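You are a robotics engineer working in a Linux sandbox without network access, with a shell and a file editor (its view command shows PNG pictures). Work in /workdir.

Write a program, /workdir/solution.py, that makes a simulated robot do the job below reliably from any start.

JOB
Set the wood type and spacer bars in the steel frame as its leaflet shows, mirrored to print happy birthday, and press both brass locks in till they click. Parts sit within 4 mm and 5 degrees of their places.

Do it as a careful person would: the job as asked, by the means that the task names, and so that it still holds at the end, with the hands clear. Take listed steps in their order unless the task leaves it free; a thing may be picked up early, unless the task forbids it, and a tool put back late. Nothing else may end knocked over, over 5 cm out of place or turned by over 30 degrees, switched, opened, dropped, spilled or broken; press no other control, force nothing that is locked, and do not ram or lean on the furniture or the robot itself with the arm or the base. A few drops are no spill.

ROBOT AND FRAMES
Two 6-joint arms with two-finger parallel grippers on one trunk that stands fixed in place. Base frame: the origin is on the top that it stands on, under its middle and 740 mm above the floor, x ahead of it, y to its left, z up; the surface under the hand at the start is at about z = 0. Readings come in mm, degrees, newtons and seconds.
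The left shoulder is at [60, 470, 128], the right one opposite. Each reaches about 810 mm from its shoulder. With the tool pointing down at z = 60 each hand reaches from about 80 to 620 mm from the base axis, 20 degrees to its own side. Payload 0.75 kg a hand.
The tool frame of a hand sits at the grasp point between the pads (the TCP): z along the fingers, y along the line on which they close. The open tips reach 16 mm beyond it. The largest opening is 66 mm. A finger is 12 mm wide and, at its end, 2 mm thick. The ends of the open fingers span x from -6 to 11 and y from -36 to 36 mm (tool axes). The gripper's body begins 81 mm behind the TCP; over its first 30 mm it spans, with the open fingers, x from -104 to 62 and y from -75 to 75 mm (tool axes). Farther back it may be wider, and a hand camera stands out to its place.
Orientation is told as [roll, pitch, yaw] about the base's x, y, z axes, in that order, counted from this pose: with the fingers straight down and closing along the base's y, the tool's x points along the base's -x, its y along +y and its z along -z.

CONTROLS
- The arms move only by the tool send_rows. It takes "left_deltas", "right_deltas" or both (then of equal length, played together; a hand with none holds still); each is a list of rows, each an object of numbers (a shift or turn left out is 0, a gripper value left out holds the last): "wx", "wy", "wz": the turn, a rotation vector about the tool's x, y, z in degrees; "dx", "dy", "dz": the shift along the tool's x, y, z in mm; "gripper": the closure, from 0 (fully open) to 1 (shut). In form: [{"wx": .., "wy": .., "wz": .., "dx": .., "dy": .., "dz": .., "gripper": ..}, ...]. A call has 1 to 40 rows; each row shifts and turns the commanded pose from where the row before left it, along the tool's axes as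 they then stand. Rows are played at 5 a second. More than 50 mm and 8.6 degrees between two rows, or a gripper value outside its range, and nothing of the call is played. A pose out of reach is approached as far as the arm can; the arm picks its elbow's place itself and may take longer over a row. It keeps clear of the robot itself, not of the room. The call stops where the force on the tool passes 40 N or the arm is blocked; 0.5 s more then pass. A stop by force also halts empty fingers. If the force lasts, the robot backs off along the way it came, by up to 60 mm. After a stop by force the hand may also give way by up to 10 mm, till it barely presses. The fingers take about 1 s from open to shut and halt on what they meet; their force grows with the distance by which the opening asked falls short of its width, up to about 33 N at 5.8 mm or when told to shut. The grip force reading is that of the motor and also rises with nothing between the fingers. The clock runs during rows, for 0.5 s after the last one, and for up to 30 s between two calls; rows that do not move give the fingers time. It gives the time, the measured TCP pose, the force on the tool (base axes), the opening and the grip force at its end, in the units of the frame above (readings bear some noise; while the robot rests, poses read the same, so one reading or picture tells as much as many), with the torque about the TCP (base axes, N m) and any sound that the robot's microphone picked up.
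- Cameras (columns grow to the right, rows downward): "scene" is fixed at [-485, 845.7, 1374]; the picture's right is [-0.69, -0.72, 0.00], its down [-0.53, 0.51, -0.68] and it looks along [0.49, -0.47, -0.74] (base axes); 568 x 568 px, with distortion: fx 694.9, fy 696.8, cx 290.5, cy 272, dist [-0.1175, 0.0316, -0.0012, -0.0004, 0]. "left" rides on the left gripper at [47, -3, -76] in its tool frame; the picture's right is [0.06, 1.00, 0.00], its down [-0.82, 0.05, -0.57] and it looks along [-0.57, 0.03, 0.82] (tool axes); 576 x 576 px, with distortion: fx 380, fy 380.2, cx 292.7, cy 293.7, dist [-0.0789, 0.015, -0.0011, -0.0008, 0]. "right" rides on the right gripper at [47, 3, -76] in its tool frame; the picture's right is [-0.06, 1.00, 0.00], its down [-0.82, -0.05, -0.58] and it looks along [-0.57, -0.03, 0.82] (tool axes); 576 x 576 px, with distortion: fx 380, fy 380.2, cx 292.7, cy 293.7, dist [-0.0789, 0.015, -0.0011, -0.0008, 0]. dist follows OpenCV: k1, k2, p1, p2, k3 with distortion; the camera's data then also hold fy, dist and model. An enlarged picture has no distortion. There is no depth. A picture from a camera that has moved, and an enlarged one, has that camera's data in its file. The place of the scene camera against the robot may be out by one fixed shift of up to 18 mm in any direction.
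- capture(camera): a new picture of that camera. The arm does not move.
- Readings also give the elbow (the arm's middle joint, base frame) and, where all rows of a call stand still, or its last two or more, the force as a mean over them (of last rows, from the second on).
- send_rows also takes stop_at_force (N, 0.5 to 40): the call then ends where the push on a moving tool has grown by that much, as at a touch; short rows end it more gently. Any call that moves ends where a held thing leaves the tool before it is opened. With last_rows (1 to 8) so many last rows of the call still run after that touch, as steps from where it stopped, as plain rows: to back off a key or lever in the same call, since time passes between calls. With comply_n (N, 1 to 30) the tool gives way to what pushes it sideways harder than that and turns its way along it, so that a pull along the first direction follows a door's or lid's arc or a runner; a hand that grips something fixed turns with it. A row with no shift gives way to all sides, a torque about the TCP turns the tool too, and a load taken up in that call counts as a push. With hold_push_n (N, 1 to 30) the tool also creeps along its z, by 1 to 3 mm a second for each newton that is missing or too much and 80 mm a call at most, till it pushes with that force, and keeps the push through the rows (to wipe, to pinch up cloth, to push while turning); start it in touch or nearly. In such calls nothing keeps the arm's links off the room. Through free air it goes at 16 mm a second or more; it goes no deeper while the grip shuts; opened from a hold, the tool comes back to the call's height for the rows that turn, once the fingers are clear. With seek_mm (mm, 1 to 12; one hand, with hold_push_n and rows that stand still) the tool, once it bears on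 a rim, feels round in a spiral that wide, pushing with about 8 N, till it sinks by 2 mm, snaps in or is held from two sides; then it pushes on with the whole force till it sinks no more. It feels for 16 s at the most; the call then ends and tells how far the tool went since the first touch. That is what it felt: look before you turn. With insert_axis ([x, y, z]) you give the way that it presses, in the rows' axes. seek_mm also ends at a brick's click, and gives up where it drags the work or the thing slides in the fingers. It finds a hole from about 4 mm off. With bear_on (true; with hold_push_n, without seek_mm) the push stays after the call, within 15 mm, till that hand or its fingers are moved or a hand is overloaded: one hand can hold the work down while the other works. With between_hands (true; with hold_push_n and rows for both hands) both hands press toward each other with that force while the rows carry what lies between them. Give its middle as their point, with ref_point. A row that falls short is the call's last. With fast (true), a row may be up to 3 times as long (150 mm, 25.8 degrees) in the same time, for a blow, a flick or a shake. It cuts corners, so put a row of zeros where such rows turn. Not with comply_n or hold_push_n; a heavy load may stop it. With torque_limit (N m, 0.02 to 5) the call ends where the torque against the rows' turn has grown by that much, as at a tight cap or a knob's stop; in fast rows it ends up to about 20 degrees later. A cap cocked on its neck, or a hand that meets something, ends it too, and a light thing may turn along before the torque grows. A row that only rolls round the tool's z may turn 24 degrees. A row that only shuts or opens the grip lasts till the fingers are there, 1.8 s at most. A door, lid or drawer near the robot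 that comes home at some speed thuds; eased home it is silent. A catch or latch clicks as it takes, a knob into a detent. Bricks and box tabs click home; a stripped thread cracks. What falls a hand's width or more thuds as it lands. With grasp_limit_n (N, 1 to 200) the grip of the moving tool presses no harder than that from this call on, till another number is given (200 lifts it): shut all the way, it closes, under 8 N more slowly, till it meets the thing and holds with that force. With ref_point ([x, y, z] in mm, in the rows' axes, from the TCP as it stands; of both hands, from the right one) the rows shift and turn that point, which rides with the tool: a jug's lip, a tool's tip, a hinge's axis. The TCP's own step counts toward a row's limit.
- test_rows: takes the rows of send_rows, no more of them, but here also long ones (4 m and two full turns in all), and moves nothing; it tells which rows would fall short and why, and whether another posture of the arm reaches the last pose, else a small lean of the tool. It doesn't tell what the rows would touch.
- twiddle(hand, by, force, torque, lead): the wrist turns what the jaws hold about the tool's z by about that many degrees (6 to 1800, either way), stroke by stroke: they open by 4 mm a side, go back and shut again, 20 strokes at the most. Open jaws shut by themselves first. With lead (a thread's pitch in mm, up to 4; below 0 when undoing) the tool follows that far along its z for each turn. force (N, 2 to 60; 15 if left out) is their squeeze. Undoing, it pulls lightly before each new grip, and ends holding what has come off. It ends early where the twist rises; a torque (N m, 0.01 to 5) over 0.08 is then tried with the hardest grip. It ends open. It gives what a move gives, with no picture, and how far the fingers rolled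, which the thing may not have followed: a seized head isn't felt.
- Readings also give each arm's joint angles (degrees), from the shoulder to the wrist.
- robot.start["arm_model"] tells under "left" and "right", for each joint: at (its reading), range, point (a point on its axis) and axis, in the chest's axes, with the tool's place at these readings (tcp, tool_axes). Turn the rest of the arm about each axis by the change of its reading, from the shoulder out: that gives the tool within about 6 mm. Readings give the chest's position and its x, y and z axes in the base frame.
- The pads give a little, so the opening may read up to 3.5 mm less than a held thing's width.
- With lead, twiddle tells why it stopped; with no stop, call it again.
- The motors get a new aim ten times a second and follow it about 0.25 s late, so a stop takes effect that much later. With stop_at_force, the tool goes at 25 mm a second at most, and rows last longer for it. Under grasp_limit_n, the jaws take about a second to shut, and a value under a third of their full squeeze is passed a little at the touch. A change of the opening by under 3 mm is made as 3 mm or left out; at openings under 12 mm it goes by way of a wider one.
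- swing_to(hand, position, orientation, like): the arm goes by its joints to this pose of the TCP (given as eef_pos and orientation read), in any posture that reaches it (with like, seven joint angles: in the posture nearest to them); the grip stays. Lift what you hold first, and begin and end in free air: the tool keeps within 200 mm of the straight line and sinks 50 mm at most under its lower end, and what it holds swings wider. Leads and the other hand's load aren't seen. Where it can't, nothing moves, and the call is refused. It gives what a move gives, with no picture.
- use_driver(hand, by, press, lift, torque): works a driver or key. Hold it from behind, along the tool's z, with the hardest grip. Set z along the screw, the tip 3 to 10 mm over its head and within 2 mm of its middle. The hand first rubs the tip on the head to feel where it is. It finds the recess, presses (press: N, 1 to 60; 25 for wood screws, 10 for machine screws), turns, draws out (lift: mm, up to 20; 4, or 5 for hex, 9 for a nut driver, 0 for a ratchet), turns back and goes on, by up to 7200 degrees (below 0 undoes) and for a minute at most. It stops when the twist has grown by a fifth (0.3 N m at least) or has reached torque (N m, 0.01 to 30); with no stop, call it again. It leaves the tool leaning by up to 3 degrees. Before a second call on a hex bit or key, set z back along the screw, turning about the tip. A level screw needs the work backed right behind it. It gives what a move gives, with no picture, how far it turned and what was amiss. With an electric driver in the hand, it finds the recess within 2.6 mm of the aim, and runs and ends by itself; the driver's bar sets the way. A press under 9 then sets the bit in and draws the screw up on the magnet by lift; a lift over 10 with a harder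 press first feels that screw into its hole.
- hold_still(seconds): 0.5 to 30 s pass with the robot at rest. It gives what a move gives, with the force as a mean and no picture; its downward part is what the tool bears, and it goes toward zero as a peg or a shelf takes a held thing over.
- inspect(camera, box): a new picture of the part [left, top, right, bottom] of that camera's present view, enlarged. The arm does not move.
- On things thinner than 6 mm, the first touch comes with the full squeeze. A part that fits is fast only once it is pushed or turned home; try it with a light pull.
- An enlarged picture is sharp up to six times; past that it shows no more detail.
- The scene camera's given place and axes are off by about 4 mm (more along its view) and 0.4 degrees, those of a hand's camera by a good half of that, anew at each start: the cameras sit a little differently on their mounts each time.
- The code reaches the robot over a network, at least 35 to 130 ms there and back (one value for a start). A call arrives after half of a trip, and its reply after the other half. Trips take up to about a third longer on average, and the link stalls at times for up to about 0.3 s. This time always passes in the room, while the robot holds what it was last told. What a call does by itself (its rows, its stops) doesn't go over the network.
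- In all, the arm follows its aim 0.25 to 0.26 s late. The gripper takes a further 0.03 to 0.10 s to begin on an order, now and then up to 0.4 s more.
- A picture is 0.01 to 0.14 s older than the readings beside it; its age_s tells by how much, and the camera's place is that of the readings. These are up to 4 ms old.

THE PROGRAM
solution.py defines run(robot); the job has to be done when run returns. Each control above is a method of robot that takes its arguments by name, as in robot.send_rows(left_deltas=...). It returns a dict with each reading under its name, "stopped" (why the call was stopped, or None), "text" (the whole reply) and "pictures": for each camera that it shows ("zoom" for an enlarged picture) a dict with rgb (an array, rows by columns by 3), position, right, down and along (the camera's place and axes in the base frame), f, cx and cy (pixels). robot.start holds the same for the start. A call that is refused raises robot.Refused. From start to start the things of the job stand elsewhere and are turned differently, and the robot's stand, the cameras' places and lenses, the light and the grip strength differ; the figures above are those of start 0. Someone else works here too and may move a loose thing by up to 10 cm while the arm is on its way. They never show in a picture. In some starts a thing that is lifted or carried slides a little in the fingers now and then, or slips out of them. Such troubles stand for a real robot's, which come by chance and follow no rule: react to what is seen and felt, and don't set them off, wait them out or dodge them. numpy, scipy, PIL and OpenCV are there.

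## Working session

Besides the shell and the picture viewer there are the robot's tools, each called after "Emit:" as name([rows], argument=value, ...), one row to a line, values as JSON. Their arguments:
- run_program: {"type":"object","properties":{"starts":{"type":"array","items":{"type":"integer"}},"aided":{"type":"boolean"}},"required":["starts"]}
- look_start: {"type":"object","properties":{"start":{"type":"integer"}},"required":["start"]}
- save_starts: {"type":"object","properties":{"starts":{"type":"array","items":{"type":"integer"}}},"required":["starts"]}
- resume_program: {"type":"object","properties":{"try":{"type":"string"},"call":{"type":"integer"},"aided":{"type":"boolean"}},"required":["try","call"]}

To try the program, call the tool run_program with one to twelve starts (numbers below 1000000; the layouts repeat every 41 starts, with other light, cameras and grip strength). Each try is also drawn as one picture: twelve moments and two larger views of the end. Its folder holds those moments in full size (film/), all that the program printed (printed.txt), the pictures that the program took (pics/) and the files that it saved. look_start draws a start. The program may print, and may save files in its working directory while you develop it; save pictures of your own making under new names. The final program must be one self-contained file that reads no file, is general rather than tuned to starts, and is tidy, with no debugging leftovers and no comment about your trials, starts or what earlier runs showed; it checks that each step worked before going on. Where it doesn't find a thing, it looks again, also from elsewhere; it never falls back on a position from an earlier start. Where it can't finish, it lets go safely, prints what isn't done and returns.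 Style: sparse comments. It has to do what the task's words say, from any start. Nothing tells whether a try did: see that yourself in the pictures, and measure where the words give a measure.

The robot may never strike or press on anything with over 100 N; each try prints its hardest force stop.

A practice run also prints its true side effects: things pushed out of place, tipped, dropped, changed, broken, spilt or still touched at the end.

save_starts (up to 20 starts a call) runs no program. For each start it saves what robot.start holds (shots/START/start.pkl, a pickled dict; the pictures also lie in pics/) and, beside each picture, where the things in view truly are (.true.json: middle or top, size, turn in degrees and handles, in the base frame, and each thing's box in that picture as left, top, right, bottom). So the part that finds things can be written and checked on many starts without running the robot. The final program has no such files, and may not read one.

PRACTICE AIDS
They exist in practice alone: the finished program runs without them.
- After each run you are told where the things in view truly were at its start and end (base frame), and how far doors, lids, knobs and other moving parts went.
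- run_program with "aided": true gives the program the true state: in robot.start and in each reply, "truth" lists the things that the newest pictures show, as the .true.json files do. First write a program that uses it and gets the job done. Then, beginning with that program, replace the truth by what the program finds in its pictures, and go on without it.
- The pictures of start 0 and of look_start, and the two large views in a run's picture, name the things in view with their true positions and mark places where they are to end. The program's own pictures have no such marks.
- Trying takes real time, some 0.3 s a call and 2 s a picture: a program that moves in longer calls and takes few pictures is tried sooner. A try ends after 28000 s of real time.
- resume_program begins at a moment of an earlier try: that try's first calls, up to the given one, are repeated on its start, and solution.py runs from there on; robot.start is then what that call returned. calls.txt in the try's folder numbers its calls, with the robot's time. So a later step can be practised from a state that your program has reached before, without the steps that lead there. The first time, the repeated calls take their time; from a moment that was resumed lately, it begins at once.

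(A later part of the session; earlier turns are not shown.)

```bash
cd /workdir/w; cat src/c_wfind.py src/d_arm.py
```

```text
RESTS = dict(up=EYE, side=Rx(90), other_side=Rx(-90), end=Ry(90), other_end=Ry(-90), down=Rx(180))
YAWS = np.array([pose(Rz(a)) for a in range(0, 360, 12)])


class Thing:
    def __init__(self, part, T, score=0.0):
        self.part, self.T, self.score = part, T, score
        self.lead, self.quality, self.whole, self.close, self.tries = 0.0, 0.0, 1.0, False, 0

    @property
    def p(self):
        return self.T[:3, 3]

    @property
    def box(self):
        return self.T @ self.part.bulk[0], self.part.bulk[1]

    @property
    def upright(self):
        return self.T[2, 2] > 0.75

    @property
    def strength(self):
        return self.score / dict(block=125, lock=170, bar=450)[self.part.kind]

    @property
    def sure(self):
        return self.strength > 1 and self.lead > 20 and self.whole > 0.9

    def overlaps(self, other):
        mine, its = (apply(t.T, 0.5 * t.part.rim[0] * (1, 1.8 if t.part.kind == "bar" else 1, 1)) for t in (self, other))
        return min(distance(mine, other.box).min(), distance(its, self.box).min()) < 0

    def like(self, other):
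        """Whether the two would be handled alike."""
        same_way = angle(self.T[:3, 2], other.T[:3, 2]) < 40 or self.part.kind == "bar"
        if not (self.upright or other.upright):
            return same_way and self.part.kind == other.part.kind
        turned = self.T[:3, 0] @ other.T[:3, 0]
        return same_way and self.part is other.part and (abs(turned) if self.part.twofold else turned) > 0.8


def step(x, low, high):
    return np.clip((x - low) / (high - low), 0, 1)


class Finder(Plan):
    """Finds parts in a view by trying their edges, ink and colours at all likely poses."""

    def __init__(self, view, centre, reach, rests_at):
        super().__init__(view, centre, SLAB + 14, reach, 1.0)
        self.rests_at = rests_at
        L = cv2.GaussianBlur(np.log(self.warp(view.rgb).astype(np.float32) + 10), (0, 0), 0.8)
        red, yellow = L[..., 0] - L[..., 1], 2.2 * L[..., 1] - L[..., 2] - 1.2 * L[..., 0]
        usual = np.median(yellow[self.free > 0]) if self.free.any() else 0.0
        yellow = yellow - usual
        grey = L[..., :2].mean(2)
        dark = np.tanh(cv2.morphologyEx(grey, cv2.MORPH_BLACKHAT, np.ones((11, 11), np.uint8)) / 0.3)
        brass = step(yellow, 0.3, 0.55)
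        glare = step(L[..., 1], 5.45, 5.53)
        ruddy = cv2.morphologyEx((red - 0.8 * yellow) * self.free, cv2.MORPH_TOPHAT, np.ones((35, 35), np.uint8))
        self.orange = step(ruddy, 0.1, 0.22) * step(L[..., 0], 4.2, 4.6) * step(-yellow, -0.06, 0) * self.free
        dull = 1 - step(L[..., 0], 3.6, 4.3)
        wood = 0.6 * step(yellow, 0, 0.12) - 0.2 - 0.8 * dark - brass - self.orange - dull
        colours = [wood, 2 * dark - 0.7, 1.2 * brass + 0.4 * glare * (1 - brass) - 0.4 - dull, 1.2 * self.orange - 0.6]
        busy = [cv2.blur(cv2.blur(np.maximum(m - 0.25, 0), (37, 37)), (21, 21)) for m in self.maps]
        self.busy = np.max([np.sqrt(np.abs(busy[k] * busy[k + 4])) for k in range(4)], 0) * self.free
        self.maps = (np.array([m - 0.3 for m in self.maps] + colours) * self.free).astype(np.float32)

    def probes(self, part, T):
        """For poses T of a part: where to look in which map, and with what weight."""
        R, p = T[:, :3, :3].transpose(0, 2, 1), T[:, None, :3, 3]
        eye = (self.view.eye - p) @ T[:, :3, :3]
        P, D = part.rim
        seen = ((np.abs(P) > part.half - 0.01) & (np.sign(P) * eye > np.abs(P))).any(2)
        uv, k = self.edges(P @ R + p, D @ R)
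        length = np.sqrt(1 - (unit(eye - P) * D).sum(2) ** 2) * 8 * part.half.sum() / len(P)
        S = part.spots
        area = np.maximum((unit(eye - S[:, :3]) * S[:, 3:6]).sum(2), 0) * S[:, 6] * 0.2
        kind = np.broadcast_to(S[:, 7].astype(int), area.shape)
        return np.hstack([uv, self.flat(S[:, :3] @ R + p)]), np.hstack([k, kind]), np.hstack([seen * length, area])

    def scan(self, part, T, reach, stride):
        """The best level shift of each pose, with its score."""
        uv, k, w = self.probes(part, T)
        order = np.argsort(w == 0, axis=1, kind="stable")[:, :(w > 0).sum(1).max()]
        pick = np.arange(len(T))[:, None], order
        uv, k, w = np.round(uv[pick]).astype(int) - reach, k[pick], w[pick].astype(np.float32)
        w *= ((uv >= 0) & (uv < self.size - 2 * reach)).all(2)
        uv = np.clip(uv, 0, self.size - 2 * reach - 1)
        windows = sliding_window_view(self.maps, (2 * reach + 1,) * 2, (1, 2))[..., ::stride, ::stride]
        n = windows.shape[-1]
        score = (w[:, None] @ windows[k, uv[..., 1], uv[..., 0]].reshape(*k.shape, -1))[:, 0]
        best, T = score.argmax(1), T.copy()
        T[:, :2, 3] += np.column_stack([best % n, best // n]) * stride - reach
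        return score.max(1), T

    def likeness(self, part, T):
        """How well a part's face shows its letter or its ribs."""
        facing = unit(self.view.eye - apply(T, (0, 0, part.half[2]))) @ T[:3, 2]
        u = np.arange(-17.5, 17.5, 0.5)
        P = apply(T, part.face if part.kind == "block" else grid((-2.5, 0, 2.5), u, part.half[2:]))
        seen = self.view.sees(P)
        if part.kind == "bar" or facing < 0.2 or seen.mean() < 0.3:
            return 0
        shade = sample(self.view.log, self.view.project(P)[None])[0]
        if part.kind == "lock":
            line = shade[:, 1].reshape(3, -1).mean(0)
            line = line - np.polyval(np.polyfit(u, line, 3), u)
            ribs = abs(line @ np.exp(2j * np.pi * u / 5)) / len(u) / (line.std() + 0.02)
            return 200 * min(2 * facing, 1) * seen.mean() * (ribs - 0.22)
        ink = shade[seen] @ (-2, 0, 1)
        a, b = ink - ink.mean(), part.pattern[seen] - part.pattern[seen].mean()
        return 150 * facing * seen.mean() * (unit(a) @ unit(b) - 0.6)

    def settle(self, part, T, others, loose):
        """Fits a part to the edges and scores it."""
        A = np.kron(np.eye(2), T[:3, :3].T)
        cov = A @ doubt(3, 3, 1.5 + loose / 3, loose, loose, 5) @ A.T
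        k = self.view.f / norm(self.view.eye - T[:3, 3])
        fit = self.view.fit(part, T, cov, (1.5 * k, k, max(1, 0.6 * k), max(0.8, 0.4 * k)), others)
        uv, k, w = self.probes(part, fit.T[None])
        colour = [sample(self.maps[c], uv[:, k[0] == c])[0] @ w[0, k[0] == c] for c in set(k[0]) if c >= WOOD]
        body = fit.seen[:part.body].sum()
        edges = (fit.match[:body] - 0.35).sum() * 8 * part.half.sum() / part.body + (fit.match[body:] - 0.35).sum()
        off = untwist(inv(T) @ fit.T)
        thing = Thing(part, fit.T, edges + sum(colour) + self.likeness(part, fit.T) - off @ inv(cov) @ off)
        thing.quality = fit.quality
        thing.whole = self.view.sees(apply(fit.T, part.P[:part.body])).mean()
        return thing

    def identify(self, uv, any_rest=False, others=()):
        """The best explanation of what lies near a point of the plan."""
        xy = self.origin + uv
        tries = []
        for lean, ground, loose in self.rests_at(xy):
            for part in PARTS.values():
                if part.kind == "bar":
                    continue
                rests = ["up"]
                if part.kind == "lock":
                    rests += ["end", "side"] if any_rest else ["end"]
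                elif part.name in ("I", "H", "flower") and loose < 2:
                    rests += ["side", "end", "down"] if any_rest else ["side"]
                elif any_rest and loose < 2:
                    rests += ["side", "other_side"]
                T = np.vstack([shift(*xy, ground + part.drop(RESTS[rest])) @ pose(lean)
                               @ YAWS[:15 if part.twofold and rest in ("up", "down") or part.kind == "lock" else 30] @ pose(RESTS[rest])
                               for rest in rests])
                score, T = self.scan(part, T, 14, 2)
                tries += [(score[i], part, T[i], loose) for i in np.argsort(-score)[:4]]
        tries.sort(key=lambda t: -t[0])
        if tries[0][0] < 25:
            return None
        closer = []
        for _, part, T, loose in tries[:24]:
            turns = np.array([pose(Rz(a) @ T[:3, :3], T[:3, 3]) for a in (-6, -3, 0, 3, 6)])
            score, turns = self.scan(part, turns, 3, 1)
            closer.append((score.max(), part, turns[score.argmax()], loose))
        closer.sort(key=lambda t: -t[0])
        things = [self.settle(part, T, others, loose) for _, part, T, loose in closer[:7]]
        return self.best(things + [self.turned_over(t) for t in things if t.part.kind == "lock"])

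    def turned_over(self, thing):
        other = copy.copy(thing)
        other.T = thing.T @ pose(Ry(180))
        other.score += self.likeness(thing.part, other.T) - self.likeness(thing.part, thing.T)
        return other

    @staticmethod
    def best(things):
        best = max(things, key=lambda t: t.score)
        best.lead = best.score - max([t.score for t in things if not best.like(t)] + [0.6 * best.score])
        return best

    def bars(self, others=()):
        bar, out = PARTS["bar"], []
        n, labels = cv2.connectedComponents(cv2.morphologyEx((self.orange > 0.5).astype(np.uint8), cv2.MORPH_OPEN, np.ones((5, 5))))
        for label in range(1, n):
            uv = np.argwhere(labels == label)[:, ::-1]
            if len(uv) < 700:
                continue
            axis = np.linalg.eigh(np.cov(uv.T))[1][:, 1]
            mid = self.origin + uv.mean(0)
            if any(distance(np.r_[mid, t.p[2]], t.box) < 5 for t in out):
                continue
            tries = []
            for ground in {g for _, g, loose in self.rests_at(mid) if loose < 2}:
                yaw = np.degrees(np.arctan2(-axis[0], axis[1]))
                T = [pose(Rz(yaw + a), (*mid, ground + bar.half[2])) @ shift(y=s)
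                     for a in (-6, -3, 0, 3, 6) for s in range(-66, 67, 12)]
                score, T = self.scan(bar, np.array(T), 6, 2)
                thing = self.settle(bar, T[score.argmax()], others, 3.0)
                tries.append(thing)
            out.append(self.best(tries))
        return [t for t in out if t.score > 200 and t.quality > 0.5]

    def confirm(self, thing, others=()):
        """A known thing, fitted anew."""
        T = np.array([pose(Rz(a) @ thing.T[:3, :3], thing.p) for a in (-3, 0, 3)])
        score, T = self.scan(thing.part, T, 6, 1)
        return self.settle(thing.part, T[score.argmax()], others, 1.5)

    def erase(self, thing):
        hull = cv2.convexHull(np.round(self.flat(corners(thing.box))).astype(np.int32))
        mask = cv2.fillConvexPoly(np.zeros((self.size,) * 2, np.uint8), hull, 1)
        self.maps[:, cv2.erode(mask, np.ones((5, 5))) > 0] = -0.1
        self.busy[cv2.dilate(mask, np.ones((17, 17))) > 0] = 0

    def everything(self, any_rest=False, seeds=()):
        found = self.bars()
        for thing in found:
            self.erase(thing)
        seeds = [np.round(p[:2] - self.origin).astype(int) for p in seeds]
        while seeds or self.busy.max() > 0.022:
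            uv = seeds.pop() if seeds else np.array(np.unravel_index(self.busy.argmax(), self.busy.shape)[::-1])
            thing = self.identify(uv, any_rest)
            cv2.circle(self.busy, uv.tolist(), 18, 0, -1)
            if thing and thing.score > 25 and not thing.sure and np.abs(thing.p[:2] - self.origin - uv).max() > 10:
                again = self.identify(np.round(thing.p[:2] - self.origin), any_rest)
                thing = again if again and again.score > thing.score else thing
            if thing and thing.score > 40:
                found.append(thing)
                self.erase(thing)
        return found


UPPER, FORE, HAND, BEND = 305.85, 300.0, 199.75, 11.23
LIMITS = np.array([[-120, 76.5], [-104, 70], [2, 178], [-175, 175], [-105, 126], [-175, 175.0]])
EASY = np.array([[-113, 75], [-97, 65], [28, 158], [-110, 110], [12, 121], [-168, 168.0]])


def adjoint(T):
    """Carries a small shift and turn (mm, degrees) out of T's axes."""
    R, p = T[:3, :3], T[:3, 3]
    A = np.zeros((6, 6))
    A[:3, :3] = A[3:, 3:] = R
    A[:3, 3:] = np.radians(np.cross(p, R.T).T)
    return A


class Model:
    """An arm's kinematics, and how its true place differs from its readings, learnt from pictures of the frame."""

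    SPREAD = np.array([15, 2, 2, 4, 3, 4] + [100, 100, 3] + [0.3, 0.3, 0.3] + [0.4, 0.4, 0.4])
    NOISE = doubt(0.6, 0.6, 0.6, 0.15, 0.15, 0.15)

    def __init__(self, side):
        self.side = s = side
        self.shoulder = np.array([60, 470 * s, 128.0])
        axes = [[0.0598 * s, -0.8166, -0.5742], [0.9982, 0.0489 * s, 0.0344 * s], [0, -0.5752, 0.818]]
        self.mount = pose(Rotation.from_matrix(axes).as_matrix(), (47, -3 * s, -76))
        self.x, self.cov = np.zeros(len(self.SPREAD)), np.diag(self.SPREAD ** 2)
        self.sightings = []

    def chain(self, q):
        A = Rz(-self.side * q[0])
        B = A @ Ry(q[1] + q[2])
        C = B @ Rz(-self.side * q[3])
        R = C @ Ry(q[4]) @ Rz(-self.side * q[5])
        elbow = self.shoulder + UPPER * (A @ Ry(q[1] + BEND))[:, 2]
        wrist = elbow + FORE * B[:, 2]
        axes = np.array([-self.side * A[:, 2], A[:, 1], A[:, 1], -self.side * B[:, 2], C[:, 1], -self.side * R[:, 2]])
        return pose(R, wrist + HAND * R[:, 2]), axes, np.array([self.shoulder] * 2 + [elbow] + [wrist] * 3)

    def forward(self, q):
        return self.chain(q)[0]

    def inverse(self, T):
        R, s = T[:3, :3], self.side
        w = T[:3, 3] - HAND * R[:, 2] - self.shoulder
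        c = (w @ w - UPPER ** 2 - FORE ** 2) / (2 * UPPER * FORE)
        if abs(c) > 1:
            return None
        e = np.arccos(c)
        q0 = -s * np.degrees(np.arctan2(w[1], w[0]))
        q1 = np.degrees(np.arctan2(np.hypot(w[0], w[1]), w[2]) - np.arctan2(FORE * np.sin(e), UPPER + FORE * c)) - BEND
        q2 = np.degrees(e) + BEND
        M = (Rz(-s * q0) @ Ry(q1 + q2)).T @ R
        wrist = -s * np.arctan2(M[1, 2], M[0, 2]), np.arccos(np.clip(M[2, 2], -1, 1)), -s * np.arctan2(M[2, 1], -M[2, 0])
        return np.r_[q0, q1, q2, np.degrees(wrist)]

    def loads(self, q):
        """How far each joint's outer mass hangs off its axis."""
        T, axes, points = self.chain(q)
        lever = np.cross(T[:3, 3] - 100 * T[:3, 2] - points, (0, 0, -1))
        out = np.zeros((6, 3))
        out[[1, 2, 3, 4], [0, 1, 2, 2]] = ((lever * axes).sum(1) / (0.1, 400, 300, 100, 100, 100))[1:5]
        return out

    def tool(self, q):
        return shift(*self.x[6:9]) @ self.forward(q + self.x[:6] + self.loads(q) @ self.x[12:])

    def joints(self, T):
        """The joint readings at which the tool truly stands at T."""
        q = self.inverse(shift(*-self.x[6:9]) @ T)
        return None if q is None else q - self.x[:6] - self.loads(q - self.x[:6]) @ self.x[12:]

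    def camera(self, q):
        """The camera's pose, and how it moves (in its own axes) with each learnt value."""
        load = self.loads(q)
        T, axes, points = self.chain(q + self.x[:6] + load @ self.x[12:])
        C = T @ self.mount @ pose(turn(self.x[9:12]))
        R, J = C[:3, :3], np.zeros((6, len(self.x)))
        J[:3, :6], J[3:, :6] = np.radians(np.cross(axes, C[:3, 3] - points) @ R).T, (axes @ R).T
        J[:3, 6:9], J[3:, 9:12], J[:, 12:] = R.T, EYE, J[:, :6] @ load
        return shift(*self.x[6:9]) @ C, J

    def camera_doubt(self, q):
        J = self.camera(q)[1]
        return J @ self.cov @ J.T + self.NOISE

    def learn(self, q, C, info):
        """Takes in that the camera stood at C, as sure as info says."""
        self.sightings.append((q, C, inv(inv(info + 1e-6 * np.eye(6)) + self.NOISE)))
        self.solve(3)

    def solve(self, rounds):
        for _ in range(rounds):
            A, b = np.diag(self.SPREAD ** -2.0), -self.x / self.SPREAD ** 2
            for i, (q, C, weight) in enumerate(self.sightings):
                model, J = self.camera(q)
                r = untwist(inv(model) @ C)
                if len(self.sightings) > 4:
                    weight = weight / (1 + r @ weight @ r / 30)
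                A, b = A + J.T @ weight @ J, b + J.T @ weight @ r
            self.cov = inv(A)
            self.x = self.x + self.cov @ b


BODY = np.vstack([
    grid(np.linspace(-40, 62, 7), np.linspace(-75, 75, 9), (-81,)), grid((-40, 10, 62), (-75, 0, 75), (-115,)),
    grid((-60, -80, -104), np.linspace(-45, 45, 5), (-88,)), grid((-104,), (-45, 0, 45), (-135,)),
    grid((40, 55), (-20, 0, 20), (-74,)), grid((-45, 45), (-45, 45), (-160, -200, -235))])
FINGER = np.array([(x, y, 16 - d) for d in (0, 4, 9, 15, 22, 30, 40, 52, 66, 82) for y in (0.04 * d, 1.5 + 0.32 * d)
                   for x in np.linspace(-1.5 - 0.17 * d, 8.6 + 0.24 * d, 3)])


def fingers(opening):
    one = FINGER + (0, opening / 2, 0)
    return np.vstack([one, one * (1, -1, 1)])


class Arm(Model):
    """Moves an arm. Weight and friction leave each joint short of its aim, so aims lead by that much."""

    PLAY = np.array([0.32, 0.7, 0.42, 0.13, 0.08, 0.28])
    SAG = np.array([0.97, 0.6, 0.48])

    def __init__(self, robot, name):
        super().__init__(1 if name == "left" else -1)
        self.robot, self.name = robot, name
        self.read(robot.start)
        self.goal, self.aim, self.adrift = self.q, self.aim_for(self.q), False
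        self.held, self.lost, self.clicks = None, None, 0

    @property
    def T(self):
        return self.tool(self.q)

    def read(self, reply):
        R = Rotation.from_euler("xyz", reply[self.name + "_orientation"], degrees=True).as_matrix()
        self.q = self.inverse(pose(R @ DOWN, reply[self.name + "_eef_pos"]))
        if self.q is None:
            self.q = np.delete(np.array(reply[self.name + "_joint angles"], float), 2)
        self.opening = reply[self.name + "_opening"]
        self.reply = reply

    def reaches(self, T, ease=0):
        """The joints for a pose if it lies within the arm's easy range, by ease degrees."""
        q = self.joints(T)
        spare = ease * np.array([0.25, 0.5, 1, 1, 1, 1])
        return q if q is not None and (q > EASY[:, 0] + spare).all() and (q < EASY[:, 1] - spare).all() else None

    def cramped(self, q):
        p = self.forward(q)[:3, 3]
        return p[0] < 190 or norm(p[:2] - self.shoulder[:2]) < 215 or q[2] > 138

    def objection(self, qs):
        """Why the robot, which keeps clear of itself, would cut a path short, if it would."""
        if not any(self.cramped(q) for q in qs):
            return None
        text = self.robot.test_rows(**{self.name + "_deltas": self.rows(qs)})["text"]
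        return text if "fall short" in text else None

    def aim_for(self, q):
        return self.forward(q - self.loads(q) @ self.SAG)

    def rows(self, qs):
        aim, rows = self.aim, []
        for q in qs:
            T = self.aim_for(q)
            rows.append(dict(zip(("dx", "dy", "dz", "wx", "wy", "wz"), untwist(inv(aim) @ T).round(5).tolist())))
            aim = T
        return rows

    def send(self, rows, **options):
        self.read(self.robot.send_rows(**{self.name + "_deltas": rows}, **options))
        self.clicks += any(sound in str(self.reply.get("heard")) for sound in ("snap", "click"))
        if self.reply["stopped"]:
            self.goal, self.aim, self.adrift = self.q, self.aim_for(self.q), True
        if self.held and self.opening < self.held.width - 6:
            self.lost, self.held = Thing(self.held.part, self.T @ inv(self.held.G)), None
            raise Mishap(f"the {self.lost.part.name} slipped out of the hand")
        if self.reply["stopped"]:
            raise Mishap("the arm was stopped")

    def follow(self, qs, openings=(), touching=False, **options):
        """Plays joint waypoints, and openings given with the numbers of their rows."""
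        aims, lead, last = [], np.zeros(6), self.goal
        for q in qs:
            lead = np.clip(lead + (q - last) / 0.03, -1, 1)
            aims.append(q + self.PLAY * lead)
            last = q
        rows = self.rows(aims + [aims[-1], aims[-1], last])
        for i, opening in openings:
            rows[i]["gripper"] = float(np.clip(1 - opening / 66, 0, 1))
        for i in range(0, len(rows), 40):
            self.send(rows[i:i + 40], **options)
        self.goal, self.aim = last, self.aim_for(last)
        off = self.T[:3, 3] - self.tool(last)[:3, 3]
        held_up = 5 < norm(off) < 25 and off[2] > -0.4 * norm(off) and not options.get("fast")
        if not touching and not held_up:
            trust = 1.0 if self.adrift or np.abs(last - self.q).max() > 0.9 else 0.3
            self.goal, self.aim, self.adrift = self.q, self.aim_for(last + trust * (self.q - last)), False

    def swings(self, qs):
        """Waypoints along a path that is straight in the joints, eased at both ends."""
        qs = np.array([self.goal, *qs])
        fine = np.vstack([qs[:1]] + [np.linspace(a, b, 9)[1:] for a, b in zip(qs, qs[1:])])
        poses = [self.forward(q) for q in fine]
        steps = np.array([untwist(inv(a) @ b) for a, b in zip(poses, poses[1:])])
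        time = np.r_[0, np.cumsum(np.abs(np.column_stack([norm(steps[:, :3], axis=1), steps[:, 3:]]) / (38, 7, 7, 14)).max(1) + 1e-6)]
        n = int(time[-1]) + 4
        speed = np.minimum(np.minimum(np.arange(n) + 0.7, n - np.arange(n) - 0.6) / 2.2, 1)
        ticks = np.cumsum(speed) / speed.sum() * time[-1]
        return list(np.column_stack([np.interp(ticks, time, joint) for joint in fine.T]))

    def glide(self, path, pace=8, **options):
        """Goes along straight lines through true poses, pace mm a row. A number in the path is an opening to take there."""
        qs, openings, last = [], [], self.tool(self.goal)
        for T in path:
            if np.isscalar(T):
                qs += [qs[-1]] * 3 if qs else [self.goal]
                openings.append((len(qs) - 1, T))
                qs.append(qs[-1])
                continue
            d = untwist(inv(last) @ T)
            n = int(max(norm(d[:3]), 3 * norm(d[3:])) / pace) + 1
            qs += [self.joints(last @ twist(d * (i + 1) / n)) for i in range(n)]
            last = T
        if any(q is None or (q < LIMITS[:, 0]).any() or (q > LIMITS[:, 1]).any() for q in qs):
            raise Mishap("a straight move is out of reach")
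        self.follow(qs, openings, **options)

    def settle(self, path, within=2.0):
        """Goes along a path in free air, and corrects what friction has left."""
        for _ in range(4):
            self.glide(path, 10)
            path = path[-1:]
            off = untwist(inv(path[0]) @ self.T)
            if norm(off[:3]) < within and norm(off[3:]) < 0.6 * within:
                break
        if norm(off[:3]) > 5:
            raise Mishap("something is in the hand's way")

    def view(self):
        view = View(self.robot.capture(camera=self.name)["pictures"][self.name], self.camera(self.q)[0])
        view.tool = view.T @ inv(self.mount)
        for P in finger_points(self.opening, 1.0):
            view.cover(view.free, apply(view.tool, P))
        return view


def find_fingers(view, arm):
    """How far the fingers appear from where the camera's mount puts them."""
    view, shape, cov = view.unmasked(), finger_shape(arm.opening), doubt(3, 3, 3, 0.02, 0.02, 0.02)
    fits = [view.fit(shape, view.tool @ shift(x, y), cov, (6, 4, 2.5, 1.5, 1), mean=view.tool) for x, y in grid((-2, 0, 2), (-2, 0, 2))]
    return (inv(view.tool) @ max(fits, key=lambda f: f.quality).T)[:3, 3]
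```

```bash
cd /workdir/w; cat src/e_bench.py
```

```text
def octagon(x, y, apothem, top):
    return [(pose(Rz(a), (x, y, top / 2)), np.array([apothem, 0.415 * apothem, top / 2])) for a in (0, 45, 90, 135)]


ROBOT = octagon(0, 0, 55, 25) + octagon(0, 0, 30, 600)
for y in (-470, 470):
    ROBOT += octagon(60, y, 98, 14) + octagon(60, y, 68, 190)
TABLE = span(-400, 1200, -900, 900, -100, 0)


class Obstacles:
    def __init__(self, boxes):
        T = np.array([b[0] for b in boxes])
        self.R, self.p, self.half = T[:, :3, :3], T[:, :3, 3], np.array([b[1] for b in boxes])

    def gaps(self, P, among=slice(None)):
        d = np.abs((P - self.p[among, None]) @ self.R[among]) - self.half[among, None]
        return norm(np.maximum(d, 0), axis=2) + np.minimum(d.max(2), 0)

    def clearance(self, P):
        mid = P.mean(0)
        near = self.gaps(mid[None])[:, 0] < norm(P - mid, axis=1).max() + 30
        return self.gaps(P, near).min() if near.any() else 30.0

    def room(self, T, opening, spare=5):
        """How clear a hand is of everything; its body keeps some more distance than its fingers."""
        return min(self.clearance(apply(T, fingers(opening))), self.clearance(apply(T, BODY)) - spare)


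class Bench:
    """What is known of the work place, and the ways to look at it and to move about in it."""

    def __init__(self, robot):
        self.robot = robot
        self.arms = [Arm(robot, "left"), Arm(robot, "right")]
        self.frame, self.slab = None, None
        self.things, self.placed = [], []
        self.active = None

    def leaflet(self):
        x0, x1, y0, y1 = self.slab if self.slab else (0, 480, -50, 50)
        return moved(pose(Ry(15), (x1 - 2, (y0 + y1) / 2, 0)), [span(0, 120, -217, 217, 0, 340)])

    def set_parts(self):
        return [Thing(t.part, self.frame @ t.T).box for t in self.placed]

    def obstacles(self, without=None):
        boxes = [TABLE, *ROBOT, *self.leaflet(), *[t.box for t in self.things if t is not without]]
        if self.slab:
            boxes += [span(*self.slab, 0, SLAB), *moved(self.frame, FRAME.solids), *self.set_parts()]
        else:
            boxes += [span(0, 700, -600, 600, 0, 35)]
        return Obstacles(boxes)

    def rests_at(self, xy):
        """How a part may rest at a place: its lean, the ground's height, and how unsure that lean is."""
        x0, x1, y0, y1 = self.slab
        out = np.array([x0 - xy[0], xy[0] - x1, y0 - xy[1], xy[1] - y1])
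        rests = [(EYE, SLAB, 1.0)] * int(out.max() < 14) + [(EYE, 0.0, 1.0)] * int(out.max() > 0)
        if out.max() < 28:
            rests += [((Ry(-22), Ry(22), Rx(22), Rx(-22))[k], 5.5, 5.0) for k in np.flatnonzero(out > -12)]
        return rests

    def use(self, arm):
        """Clears the middle of the other arm."""
        if self.active is not arm:
            self.active = other = self.arms[arm.side > 0]
            self.travel(other, pose(DOWN, (250, other.side * 340, 230)))
            self.active = arm

    def routes(self, arm, T, opening):
        """Lists of joint waypoints from here to T that keep the hand and its load clear."""
        goal = arm.reaches(T)
        if goal is None:
            return
        obstacles, here = self.obstacles(), arm.tool(arm.goal)
        load = apply(inv(arm.held.G), arm.held.part.rim[0]) if arm.held else np.zeros((1, 3))

        def room(q):
            T = arm.tool(q)
            return min(obstacles.room(T, max(opening, arm.opening)), obstacles.clearance(apply(T, load)))

        def lifted(T, z, reach=None):
            p = T[:3, 3] if reach is None else arm.shoulder + reach * unit((T[:3, 3] - arm.shoulder) * (1, 1, 0))
            return arm.reaches(pose(T[:3, :3], (*p[:2], max(z, T[2, 3]))))

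        hubs = [arm.reaches(pose(Rz(arm.side * a) @ DOWN, (300, arm.side * 230, z))) for z in (120, 190) for a in (0, -90, 90)]
        ways = [[]] + [[lifted(here, z), lifted(T, z)] for z in (100, 140, 200)]
        ways += [[lifted(here, z), lifted(here, z, 330), *via, lifted(T, z, 330), lifted(T, z)]
                 for via in [[]] + [[hub] for hub in hubs] for z in (110, 190)]
        first, last, tight = room(arm.goal), room(goal), []
        for way in ways:
            qs = [arm.goal] + [q for q in way if q is not None] + [goal]
            path = np.vstack([np.linspace(a, b, int(np.abs(b - a) @ (0.5, 0.5, 0.4, 0.2, 0.2, 0.1)) + 2) for a, b in zip(qs, qs[1:])])
            gone = np.minimum(first - 1 + 0.8 * np.abs(path - path[0]).sum(1), last - 1 + 0.8 * np.abs(path - goal).sum(1))
            worst = min(room(q) - min(18, need) for q, need in zip(path, gone))
            if worst >= 0:
                yield arm.swings(qs[1:])
            elif worst > -13:
                tight.append((-worst, qs[1:]))
        for _, qs in sorted(tight, key=lambda t: t[0]):
            yield arm.swings(qs)

    def route(self, arm, T, opening, onward=()):
        """The first route that the robot accepts, as well as the poses to be taken after it."""
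        for qs in itertools.islice(self.routes(arm, T, opening), 8):
            objection = arm.objection(qs[::len(qs) // 30 + 1] + qs[-1:] + [arm.joints(T) for T in onward])
            if objection is None:
                return qs
            if "no clear posture" in objection:
                break
        return None

    def travel(self, arm, T, opening=None):
        self.use(arm)
        qs = self.route(arm, T, opening or 0)
        if qs is None:
            raise Mishap("no clear way for the arm")
        arm.follow(qs, [] if opening is None else [(0, opening)], fast=True)
        if norm(arm.T[:3, 3] - T[:3, 3]) > 20:
            raise Mishap("the arm did not get through")

    def outlooks(self, arm, point, far, toward=EYE[2]):
        """Hand poses from which the camera sees a point from about the given side, best first."""
        ray = arm.mount[:3, :3] @ unit(np.array([0, -0.28, 1]))
        found = []
        for yaw, tilt in itertools.product(range(0, 360, 15), range(-30, 31, 10)):
            R = Rz(yaw) @ Ry(tilt) @ DOWN
            T = pose(R, point - R @ (far * ray + arm.mount[:3, 3]))
            q = arm.reaches(T, 4)
            if q is not None and abs(q[3]) < 80:
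                found.append((angle(-R @ ray, toward) + 0.03 * np.abs(q - arm.q).sum(), T))
        obstacles = self.obstacles()
        return ((cost, T) for cost, T in sorted(found, key=lambda f: f[0]) if obstacles.room(T, 66) > 15)

    def look(self, arm, point, far, toward=EYE[2]):
        for _, T in itertools.islice(self.outlooks(arm, point, far, toward), 0, 60, 3):
            try:
                self.travel(arm, T, None if arm.held else 66)
                return arm.view()
            except Mishap:
                if arm.lost:
                    raise
        return None

    def nearest_arm(self, p):
        return self.arms[int(p[1] < 0)]

    def calibrate(self, arm):
        """Learns from several pictures of the frame where the hand and its camera truly are."""
        s = arm.side
        guesses = [(300, 0), (320, 110 * s), (320, -90 * s), (220, 0), (400, 0)]
        for guess in ([] if self.frame is None else [self.frame[:2, 3]]) + guesses:
            view = self.look(arm, np.array([guess[0], guess[1] + 30 * s, 20]), 310)
            fit = view and search_frame(view, guess)
            if fit and fit.quality > 0.5 and len(fit.match) > 130:
                break
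        else:
            raise Failure("the steel frame is not to be seen")
        if self.frame is None:
            self.frame = level(fit.T, SLAB)
        tips = []
        for step in ((0, 60, 130, -90, 0), (0, 40, 120, 0, 0), (0, 30, 120, 90, 25), (0, -20, 95, 90, 25), None):
            if fit.quality > 0.5:
                A = adjoint(inv(fit.T) @ view.T)
                tips.append(find_fingers(view, arm))
                arm.learn(arm.q, self.frame @ inv(fit.T) @ view.T, A.T @ fit.info @ A / 10)
            if step is None:
                break
            x, y, z, yaw, tilt = step
            T = self.frame @ pose(Rz(s * yaw) @ Ry(tilt) @ DOWN, (x, s * y, z))
            self.travel(arm, next(M @ T for M in (shift(y=s * d) for d in range(0, 200, 20)) if arm.reaches(M @ T, 5) is not None))
            view = arm.view()
            fit = max(search_frame(view, self.frame[:2, 3], 40), track(view, FRAME, self.frame, doubt(9, 9, 9, 3, 3, 3), spread=3.0),
                      key=lambda f: f.match.sum())
        if len(tips) < 4:
            raise Failure("the frame's pictures disagree")
        arm.mount = shift(*-np.median(tips, 0)) @ arm.mount
        arm.solve(3)

    def align(self):
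        """Turns and shifts all that was learnt so that the two shoulders stand where they truly do."""
        left, right = feet = [arm.shoulder + arm.x[6:9] * (1, 1, 0) for arm in self.arms]
        yaw = np.degrees(np.arctan2(*(left - right)[:2]))
        M = shift(*(self.arms[0].shoulder + self.arms[1].shoulder) / 2) @ pose(Rz(yaw)) @ shift(*-(left + right) / 2)
        self.frame = M @ self.frame
        for arm, foot in zip(self.arms, feet):
            arm.x[0] -= arm.side * yaw
            arm.x[6:8] = (apply(M, foot) - arm.shoulder)[:2]

    def measure_slab(self, views):
        """The slab's sides are where grey turns to the table's colour."""
        centre, reach, mm = self.frame[:2, 3], 560, 2.0
        sums, counts = 0, 0
        for view in views:
            plan = Plan(view, centre, SLAB, reach, mm)
            red = plan.warp(view.log[..., 0] - view.log[..., 1])
            xy = np.dstack(np.meshgrid(*[np.arange(plan.size) * mm] * 2)) + plan.origin
            good = cv2.erode(plan.free, np.ones((7, 7))) * (norm(xy - view.eye[:2], axis=2) < 260)
            slopes = np.array([cv2.Sobel(red, -1, 1, 0, ksize=5), cv2.Sobel(red, -1, 0, 1, ksize=5)])
            sums, counts = sums + np.tanh(slopes / 4) * good, counts + good
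        slopes, offsets = sums / np.maximum(counts, 1), np.arange(plan.size) * mm - reach
        sides = []
        for axis, (least, across) in enumerate(((95, 380), (200, 120))):
            band = np.abs(offsets) < across
            profile = slopes[0][band].sum(0) if axis == 0 else slopes[1][:, band].sum(1)
            sides += [centre[axis] + offsets[(s * profile * (s * offsets > least) * (s * offsets < 2.6 * least)).argmax()] for s in (-1, 1)]
        self.slab = tuple(sides)

    def notice(self, view, centre, reach, target=None):
        """Brings the list of loose things up to date from a picture."""
        for box in [*ROBOT, *self.leaflet(), *moved(self.frame, [span(-82, 82, -98, 98, 0, RIM)]), *self.set_parts()]:
            view.cover(view.free, corners(box))
        finder = Finder(view, centre, reach, self.rests_at)
        kept = []
        for thing in self.things:
            P = apply(thing.T, thing.part.rim[0])
            others = [t.box for t in self.things if t is not thing]
            inside = (np.abs(finder.flat(P) - finder.size / 2) < finder.size / 2 - 8).all(1)
            shown = (view.sees(P) & inside & ~hidden(P, view.eye, others)).mean()
            if thing is target or shown > 0.6 and not thing.sure:
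                if shown < 0.8:
                    kept.append(thing)
                continue
            if shown > 0.8 and finder.confirm(thing, others).score < 0.4 * min(thing.score, 150):
                continue
            kept.append(thing)
            if thing.sure:
                finder.erase(thing)
        weak = [t for t in self.things if t not in kept and not t.sure and t is not target]
        seeds = [target.p] if target and target.part.kind != "bar" else []
        found = [t for t in finder.everything(target is not None, seeds) if -30 < t.p[0] < 640 and abs(t.p[1]) < 580]
        for thing in found:
            thing.close = norm(view.eye - thing.p) < 210 and thing.whole > 0.9
        if target in kept and any(t.overlaps(target) and t.whole > 0.6 and t.score > 0.5 * target.score for t in found):
            kept.remove(target)
        self.things = []
        rivals = kept + found + [t for t in weak if t.score > 80 and any(t.overlaps(f) for f in found)]
        for thing in sorted(rivals, key=lambda t: -t.strength * (2 if t.close and t in found else 1)):
            if not any(thing.overlaps(t) for t in self.things):
                self.things.append(thing)
        return [t for t in found if t in self.things]

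    def survey_views(self, arm, turn=0):
        spots = ((470, 90), (470, 310), (310, 390), (140, 320), (100, 150), (290, 200))
        toward = unit(np.array([np.cos(2.1 * turn), np.sin(2.1 * turn), 3])) if turn else EYE[2]
        for x, y in spots:
            view = self.look(arm, np.array([x, arm.side * y, 20.0]), 300, toward)
            if view:
                yield view

    def explore(self):
        for arm in self.arms:
            self.calibrate(arm)
        self.align()
        views = [view for arm in self.arms[::-1] for view in self.survey_views(arm)]
        self.measure_slab(views)
        for view in views:
            self.notice(view, view.eye, 250)
```

```bash
cd /workdir/w; cat src/f_fetch.py
```

```text
def above(T, height):
    return shift(z=height) @ T


def pad_at(R, point):
    """The tool pose with axes R that has the middle of its pads' ends at a point."""
    return pose(R, point) @ shift(-3.8, 0, -11)


def leaning(side, tilt):
    """Tool axes that close along x and lean to the arm's own side, with the camera looking down."""
    return Rz(90 * side) @ Ry(tilt) @ DOWN


def inset(part, R, height):
    """How far toward +y the pads have to lie so that no finger juts out over the block set before."""
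    edges = np.array([(x, 0, 16 - d) for d in range(25) for x in (-1.5 - 0.17 * d, 8.6 + 0.24 * d)])
    P = apply(pad_at(R, (0, 0, height)), edges)
    return max(0, 2 - part.half[1] - P[P[:, 2] < part.half[2] + 0.5, 1].min())


def strain(arm, q, T):
    """How awkward a posture is: twisted, stretched out, or close to the arm's own foot."""
    near = 205 - norm((T[:3, 3] - 100 * T[:3, 2] - arm.shoulder)[:2])
    return abs(q[3]) / 25 + abs(q[5]) / 100 + max(0, 42 - q[2], q[2] - 142) / 2 + max(0, near) / 3 - arm.side * T[1, 3] / 40


class Grasp:
    def __init__(self, arm, thing, T, G, opening):
        self.arm, self.thing, self.part, self.G, self.opening, self.rest = arm, thing, thing.part, G, opening, None
        self.T, self.tries = T @ G, 0
        self.width = 2 * np.abs(G[:3, 1]) @ thing.part.half


class Fetcher(Bench):
    """Gets a part into a hand the way it has to be held, setting it down and turning it first where needed."""

    def __init__(self, robot):
        super().__init__(robot)
        self.tried = []

    def opening_for(self, arm, T, width, obstacles, least, ease=0):
        if arm.reaches(T, ease) is None or arm.reaches(above(T, 60), ease) is None:
            return None
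        for gap in (16, 11, 7):
            opening = min(width + gap, 66)
            if all(obstacles.room(above(T, z), opening) > least for z in (0, 14, 35)):
                return opening
        return None

    def direct_grasps(self, thing, place, obstacles, least, ease=0):
        """Grasps with which a part can be set in its place."""
        part, options = thing.part, []
        for arm, flip, tilt in itertools.product(self.arms, (0, 180)[:1 + part.twofold], (25, 18, 32, 10)):
            R, top = leaning(arm.side, tilt), part.half[2]
            if part.kind == "bar":
                pads = [(abs(y - 36) / 4, (0, arm.side * y, top - 3)) for y in (36, 48, 24)]
            elif part.kind == "lock":
                pads = [(0, (0, 0, top - 3))]
            else:
                pads = [(3 * k + 0.8 * inset(part, R, z), (0, inset(part, R, z), z)) for k, z in enumerate((top - 4.5, top - 2.5))]
            for cost, pad in pads:
                T, G = thing.T @ pose(Rz(flip)), pad_at(R, pad)
                q = arm.reaches(T @ G, ease)
                if q is not None:
                    options.append((cost + abs(tilt - 24) / 4 + strain(arm, q, T @ G) - (arm is self.active), arm, T, G))
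        for _, arm, T, G in sorted(options, key=lambda o: o[0]):
            if all(arm.reaches(place @ shift(y=-12 * arm.side, z=z) @ G, 8) is not None for z in (0, 60)):
                opening = self.opening_for(arm, T @ G, 2 * part.half[0], obstacles, least, ease)
                if opening:
                    yield Grasp(arm, thing, T, G, opening)

    def other_grasps(self, thing, obstacles, flips, least, ease=0):
        """Grasps for moving a part, each with the part's axis that is to point up afterwards."""
        part, k = thing.part, np.abs(thing.T[2, :3]).argmax()
        up, options = EYE[k] * np.sign(thing.T[2, k]), []
        height = np.abs(up) @ part.half
        slides = (0, -25, 25, -50, 50) if part.kind == "bar" else (0,)
        skews = (0,) if flips or part.kind == "bar" else (0, 20, -20)
        for axis, s in itertools.product(range(3), (-1, 1)):
            if axis == k or part.half[axis] > 26:
                continue
            y = s * EYE[axis]
            x = np.cross(y, -up)
            turns = [(new, tilt) for new, tilts in ((x, (-50, -55, -45)), (-x, (40, 35, 45))) for tilt in tilts if new[2] > up[2]]
            for new, tilt in turns if flips else [(up, t) for t in (0, 15, -15, 30, -30, -45, -55)]:
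                for arm, lift, slide, skew in itertools.product(self.arms, (0, 3, 6), slides, skews):
                    pad = up * (max(9.5 - height if flips else height - 6, 0) + lift) + x * slide
                    if pad @ up > height - (1 if flips else -1):
                        continue
                    T, G = thing.T @ pose(turn(up * skew)), pad_at(np.column_stack([x, y, -up]) @ Ry(tilt), pad)
                    q = arm.reaches(T @ G, ease)
                    if q is not None:
                        cost = 1.5 * lift + abs(slide) / 5 + abs(skew) / 2 + 2 * (axis > 0) + strain(arm, q, T @ G)
                        options.append((cost + (abs(tilt + 5) - 45 if flips else tilt) ** 2 / 150, arm, T, G, new))
        for _, arm, T, G, new in sorted(options, key=lambda o: o[0]):
            across = np.abs((T @ G)[:3, 1] @ thing.T[:3, :3]) @ part.bulk[1]
            opening = self.opening_for(arm, T @ G, 2 * across, obstacles, least, ease)
            if opening:
                yield Grasp(arm, thing, T, G, opening), new

    def resting_places(self, grasp, up, obstacles):
        """Free places and turns on the slab where a grasp can leave its part with the given axis up."""
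        arm, part = grasp.arm, grasp.thing.part
        R = next(R for R in RESTS.values() if (R @ up)[2] > 0.9)
        x0, x1, y0, y1 = self.slab
        spots = grid(np.arange(x0 + 35, x1 - 60, 25), np.arange(y0 + 35, y1 - 30, 25), (SLAB + 45,))
        clutter = Obstacles([t.box for t in self.things if t is not grasp.thing] + moved(self.frame, FRAME.solids))
        free = clutter.gaps(spots - (0, 0, 32)).min(0)
        cost = norm(spots[:, :2] - (290, 170 * arm.side), axis=1) / 6 - np.minimum(free, 75)
        used = []
        for spot in spots[np.argsort(cost)]:
            if len(used) < 10 and all(norm(spot - u) > 55 for u in used):
                used.append(spot)
                poses = [pose(Rz(a) @ R, (*spot[:2], SLAB + part.drop(R))) for a in range(0, 360, 15)]
                joints = [(arm.reaches(T @ grasp.G, 3), T) for T in poses]
                for _, T in sorted([(abs(q[3]) + abs(q[5]) / 5, T) for q, T in joints if q is not None], key=lambda c: c[0]):
                    if clutter.clearance(apply(T, part.rim[0])) > 15 and self.opening_for(arm, T @ grasp.G, grasp.width, obstacles, 0.8):
                        yield T

    def plan(self, thing, place):
        """The next grasp on a thing's way to its place; one that can't set it there has a place to rest it."""
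        obstacles = self.obstacles(thing)
        for least in (0.8, -1.5, -5):
            if thing.upright:
                for grasp in self.direct_grasps(thing, place, obstacles, least):
                    if self.allowed(grasp):
                        return grasp
            for flips in (False,) if thing.upright else (True, False):
                for grasp, up in itertools.islice(filter(lambda g: self.allowed(g[0]), self.other_grasps(thing, obstacles, flips, least)), 5):
                    for T in itertools.islice(self.resting_places(grasp, up, obstacles), 60):
                        later = Thing(thing.part, T)
                        if later.upright:
                            follow = self.direct_grasps(later, place, obstacles, 3, 11)
                        else:
                            follow = (g for g, _ in self.other_grasps(later, obstacles, True, 0.8, 11))
                        if any(not g.arm.cramped(g.arm.joints(g.T)) for g in follow):
                            grasp.rest = T
                            return grasp
        return None

    def allowed(self, grasp):
        """Whether a grasp has not been tried in vain, and keeps clear enough of the robot's own body."""
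        arm, T = grasp.arm, grasp.T
        if sum(norm(untwist(inv(old) @ T)) < 14 for old in self.tried) > 1:
            return False
        if not arm.cramped(arm.joints(T)):
            return True
        self.use(arm)
        inward = shift(*5 * unit((arm.shoulder - T[:3, 3]) * (1, 1, 0))) @ T
        return self.route(arm, above(T, 60), 66, [above(T, 30), T, inward]) is not None

    def choose(self, name):
        """The thing to go for next: the part itself, or else whatever may turn out to be it."""
        part = PARTS[name]

        def rank(t):
            if t.part is part and (t.upright or part.kind != "block"):
                return 3 - t.tries + min(t.strength, 1.2) * 1.5 + t.upright / 2 + t.strength / 100
            if t.part.kind == part.kind == "block" and not t.upright:
                return 2.5 - t.tries - abs(t.part.half[1] - part.half[1]) / 100 + (t.score > 85)
            return -9 if t.close else 1.5 - t.tries - t.sure - t.score / 1000

        best = max(self.things, key=rank, default=None)
        return best if best and rank(best) > 0.5 else None

    def inspect(self, thing, grasp):
        """Looks closely at a thing, and returns what lies there now."""
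        view = None
        if thing.upright and grasp and grasp.T[2, 2] < -0.7 and grasp.T[2, 0] > -0.1 and not thing.tries:
            self.travel(grasp.arm, above(grasp.T, 60), 66)
            view = grasp.arm.view()
        else:
            arm = grasp.arm if grasp else self.nearest_arm(thing.p)
            far = 200 if thing.part.kind == "bar" else 160
            toward = EYE[2] + 0.35 * thing.tries * Rz(130 * thing.tries)[:, 0]
            if not thing.upright:
                face = thing.T[:3, 2]
                sides = [toward + 0.75 * s * face for s in (1, -1)]
                toward = min(sides, key=lambda d: next(self.outlooks(arm, thing.p, far, d), (99,))[0] - 4 * d @ face)
            view = self.look(arm, thing.p, far, toward)
        if view is None:
            thing.tries += 1
            return None
        found = self.notice(view, thing.p, 140 if thing.part.kind == "bar" else 100, thing)
        seen = next((t for t in found if t.overlaps(thing)), None)
        if seen:
            seen.tries, seen.close = thing.tries, True
        elif thing in self.things:
            thing.tries += 1
        else:
            self.search_near(thing.p)
        return seen

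    def search_near(self, p):
        view = self.look(self.nearest_arm(p), np.array([p[0], p[1], 20.0]), 290)
        if view:
            self.notice(view, p, 200)

    def pick(self, grasp):
        arm, thing = grasp.arm, grasp.thing
        thing.tries, thing.close = thing.tries + 1, False
        self.tried.append(grasp.T)
        if arm is not self.active or norm(untwist(inv(arm.T) @ above(grasp.T, 60)) / (2, 2, 2, 1, 1, 1)) > 12:
            self.travel(arm, above(grasp.T, 60), grasp.opening)
        arm.settle([above(grasp.T, 45), grasp.opening, above(grasp.T, 17)])
        arm.glide([grasp.T, 0], 6, touching=True)
        if abs(arm.opening - grasp.width + 1) > 4:
            arm.glide([grasp.opening, above(grasp.T, 60)], 12)
            return False
        self.things.remove(thing)
        arm.held = grasp
        arm.glide([above(grasp.T, 60)], 12)
        return True

    def check_grip(self, arm, view):
        """Fits the held part, which may have slid between the pads. Returns its box."""
        part, A = arm.held.part, np.kron(np.eye(2), arm.held.G[:3, :3])
        cov = A @ doubt(3, 0.7, 3, 1.5, 4, 1.5) @ A.T
        pads = moved(view.tool, [span(-4, 12, s * (arm.opening / 2 + 1), s * (arm.opening / 2 + 9), -30, 16) for s in (-1, 1)])
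        bare = view.unmasked()
        fit = track(bare, part, view.tool @ inv(arm.held.G), cov, pads)
        if fit.quality < 0.62:
            slid = [view.tool @ shift(z=11) @ pose(Ry(a), (x, 0, z - 11)) @ inv(arm.held.G)
                    for x, z, a in grid(range(-8, 9, 4), range(-4, 13, 4), range(-24, 25, 8))]
            fits = [bare.fit(part, T, cov, (8, 5, 3, 2, 1.5, 1), pads) for T in slid]
            fit = max([fit] + [f for f in fits if f.quality > fit.quality + 0.1], key=lambda f: f.match.sum())
        if fit.quality > 0.4:
            arm.held.G = inv(fit.T) @ view.tool
        arm.held.quality = fit.quality
        return Thing(part, view.tool @ inv(arm.held.G)).box

    def let_go(self, arm, gap):
        arm.held, here = None, arm.T
        arm.glide([min(arm.opening + gap, 66), above(here, 24), 66, above(here, 55)], 8)

    def set_down(self, arm, T):
        grasp, part = arm.held, arm.held.part
        self.travel(arm, above(T @ arm.held.G, 40))
        self.check_grip(arm, arm.view())
        arm.settle([above(T @ arm.held.G, 12)], 3)
        arm.glide([above(T @ arm.held.G, -3)], 4, touching=True)
        thing = Thing(part, T, grasp.thing.score)
        self.things.append(thing)
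        self.let_go(arm, 12)
        return thing

    def put_aside(self, arm):
        """Leaves the held part on the slab, whichever way up is nearest."""
        grasp, obstacles = arm.held, self.obstacles()
        ups = np.vstack([EYE, -EYE])
        for up in sorted(ups, key=lambda up: up @ grasp.G[:3, 2] - 0.2 * up[2])[:2]:
            for T in self.resting_places(grasp, up, obstacles):
                return self.set_down(arm, T)
        raise Failure(f"there is no place to leave the {grasp.part.name}")

    def fetch(self, name, place):
        searches, staged, self.tried = 0, None, self.tried[-6:]
        arm = self.active
        if arm.held:
            arm.held.tries += 1
            if arm.held.rest is None and arm.held.tries < 3:
                return arm
            staged = self.put_aside(arm)
        for _ in range(30):
            thing, staged = staged or self.choose(name), None
            if thing is None:
                searches += 1
                if searches > 2:
                    break
                for arm in self.arms:
                    for view in self.survey_views(arm, searches):
                        self.notice(view, view.eye, 250)
                continue
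            wanted = thing.part.name == name or thing.part.kind == PARTS[name].kind and not thing.upright
            seen = self.inspect(thing, self.plan(thing, place) if wanted else None)
            if seen is None or not (seen.part.name == name or seen.part.kind == PARTS[name].kind and not seen.upright):
                continue
            grasp = self.plan(seen, place) if seen.lead > 6 or seen.tries > 1 else None
            if grasp is None:
                seen.tries += 1
            elif self.pick(grasp):
                if grasp.rest is None:
                    return grasp.arm
                staged = self.set_down(grasp.arm, grasp.rest)
        raise Failure(f"no {name} could be found and taken")
```

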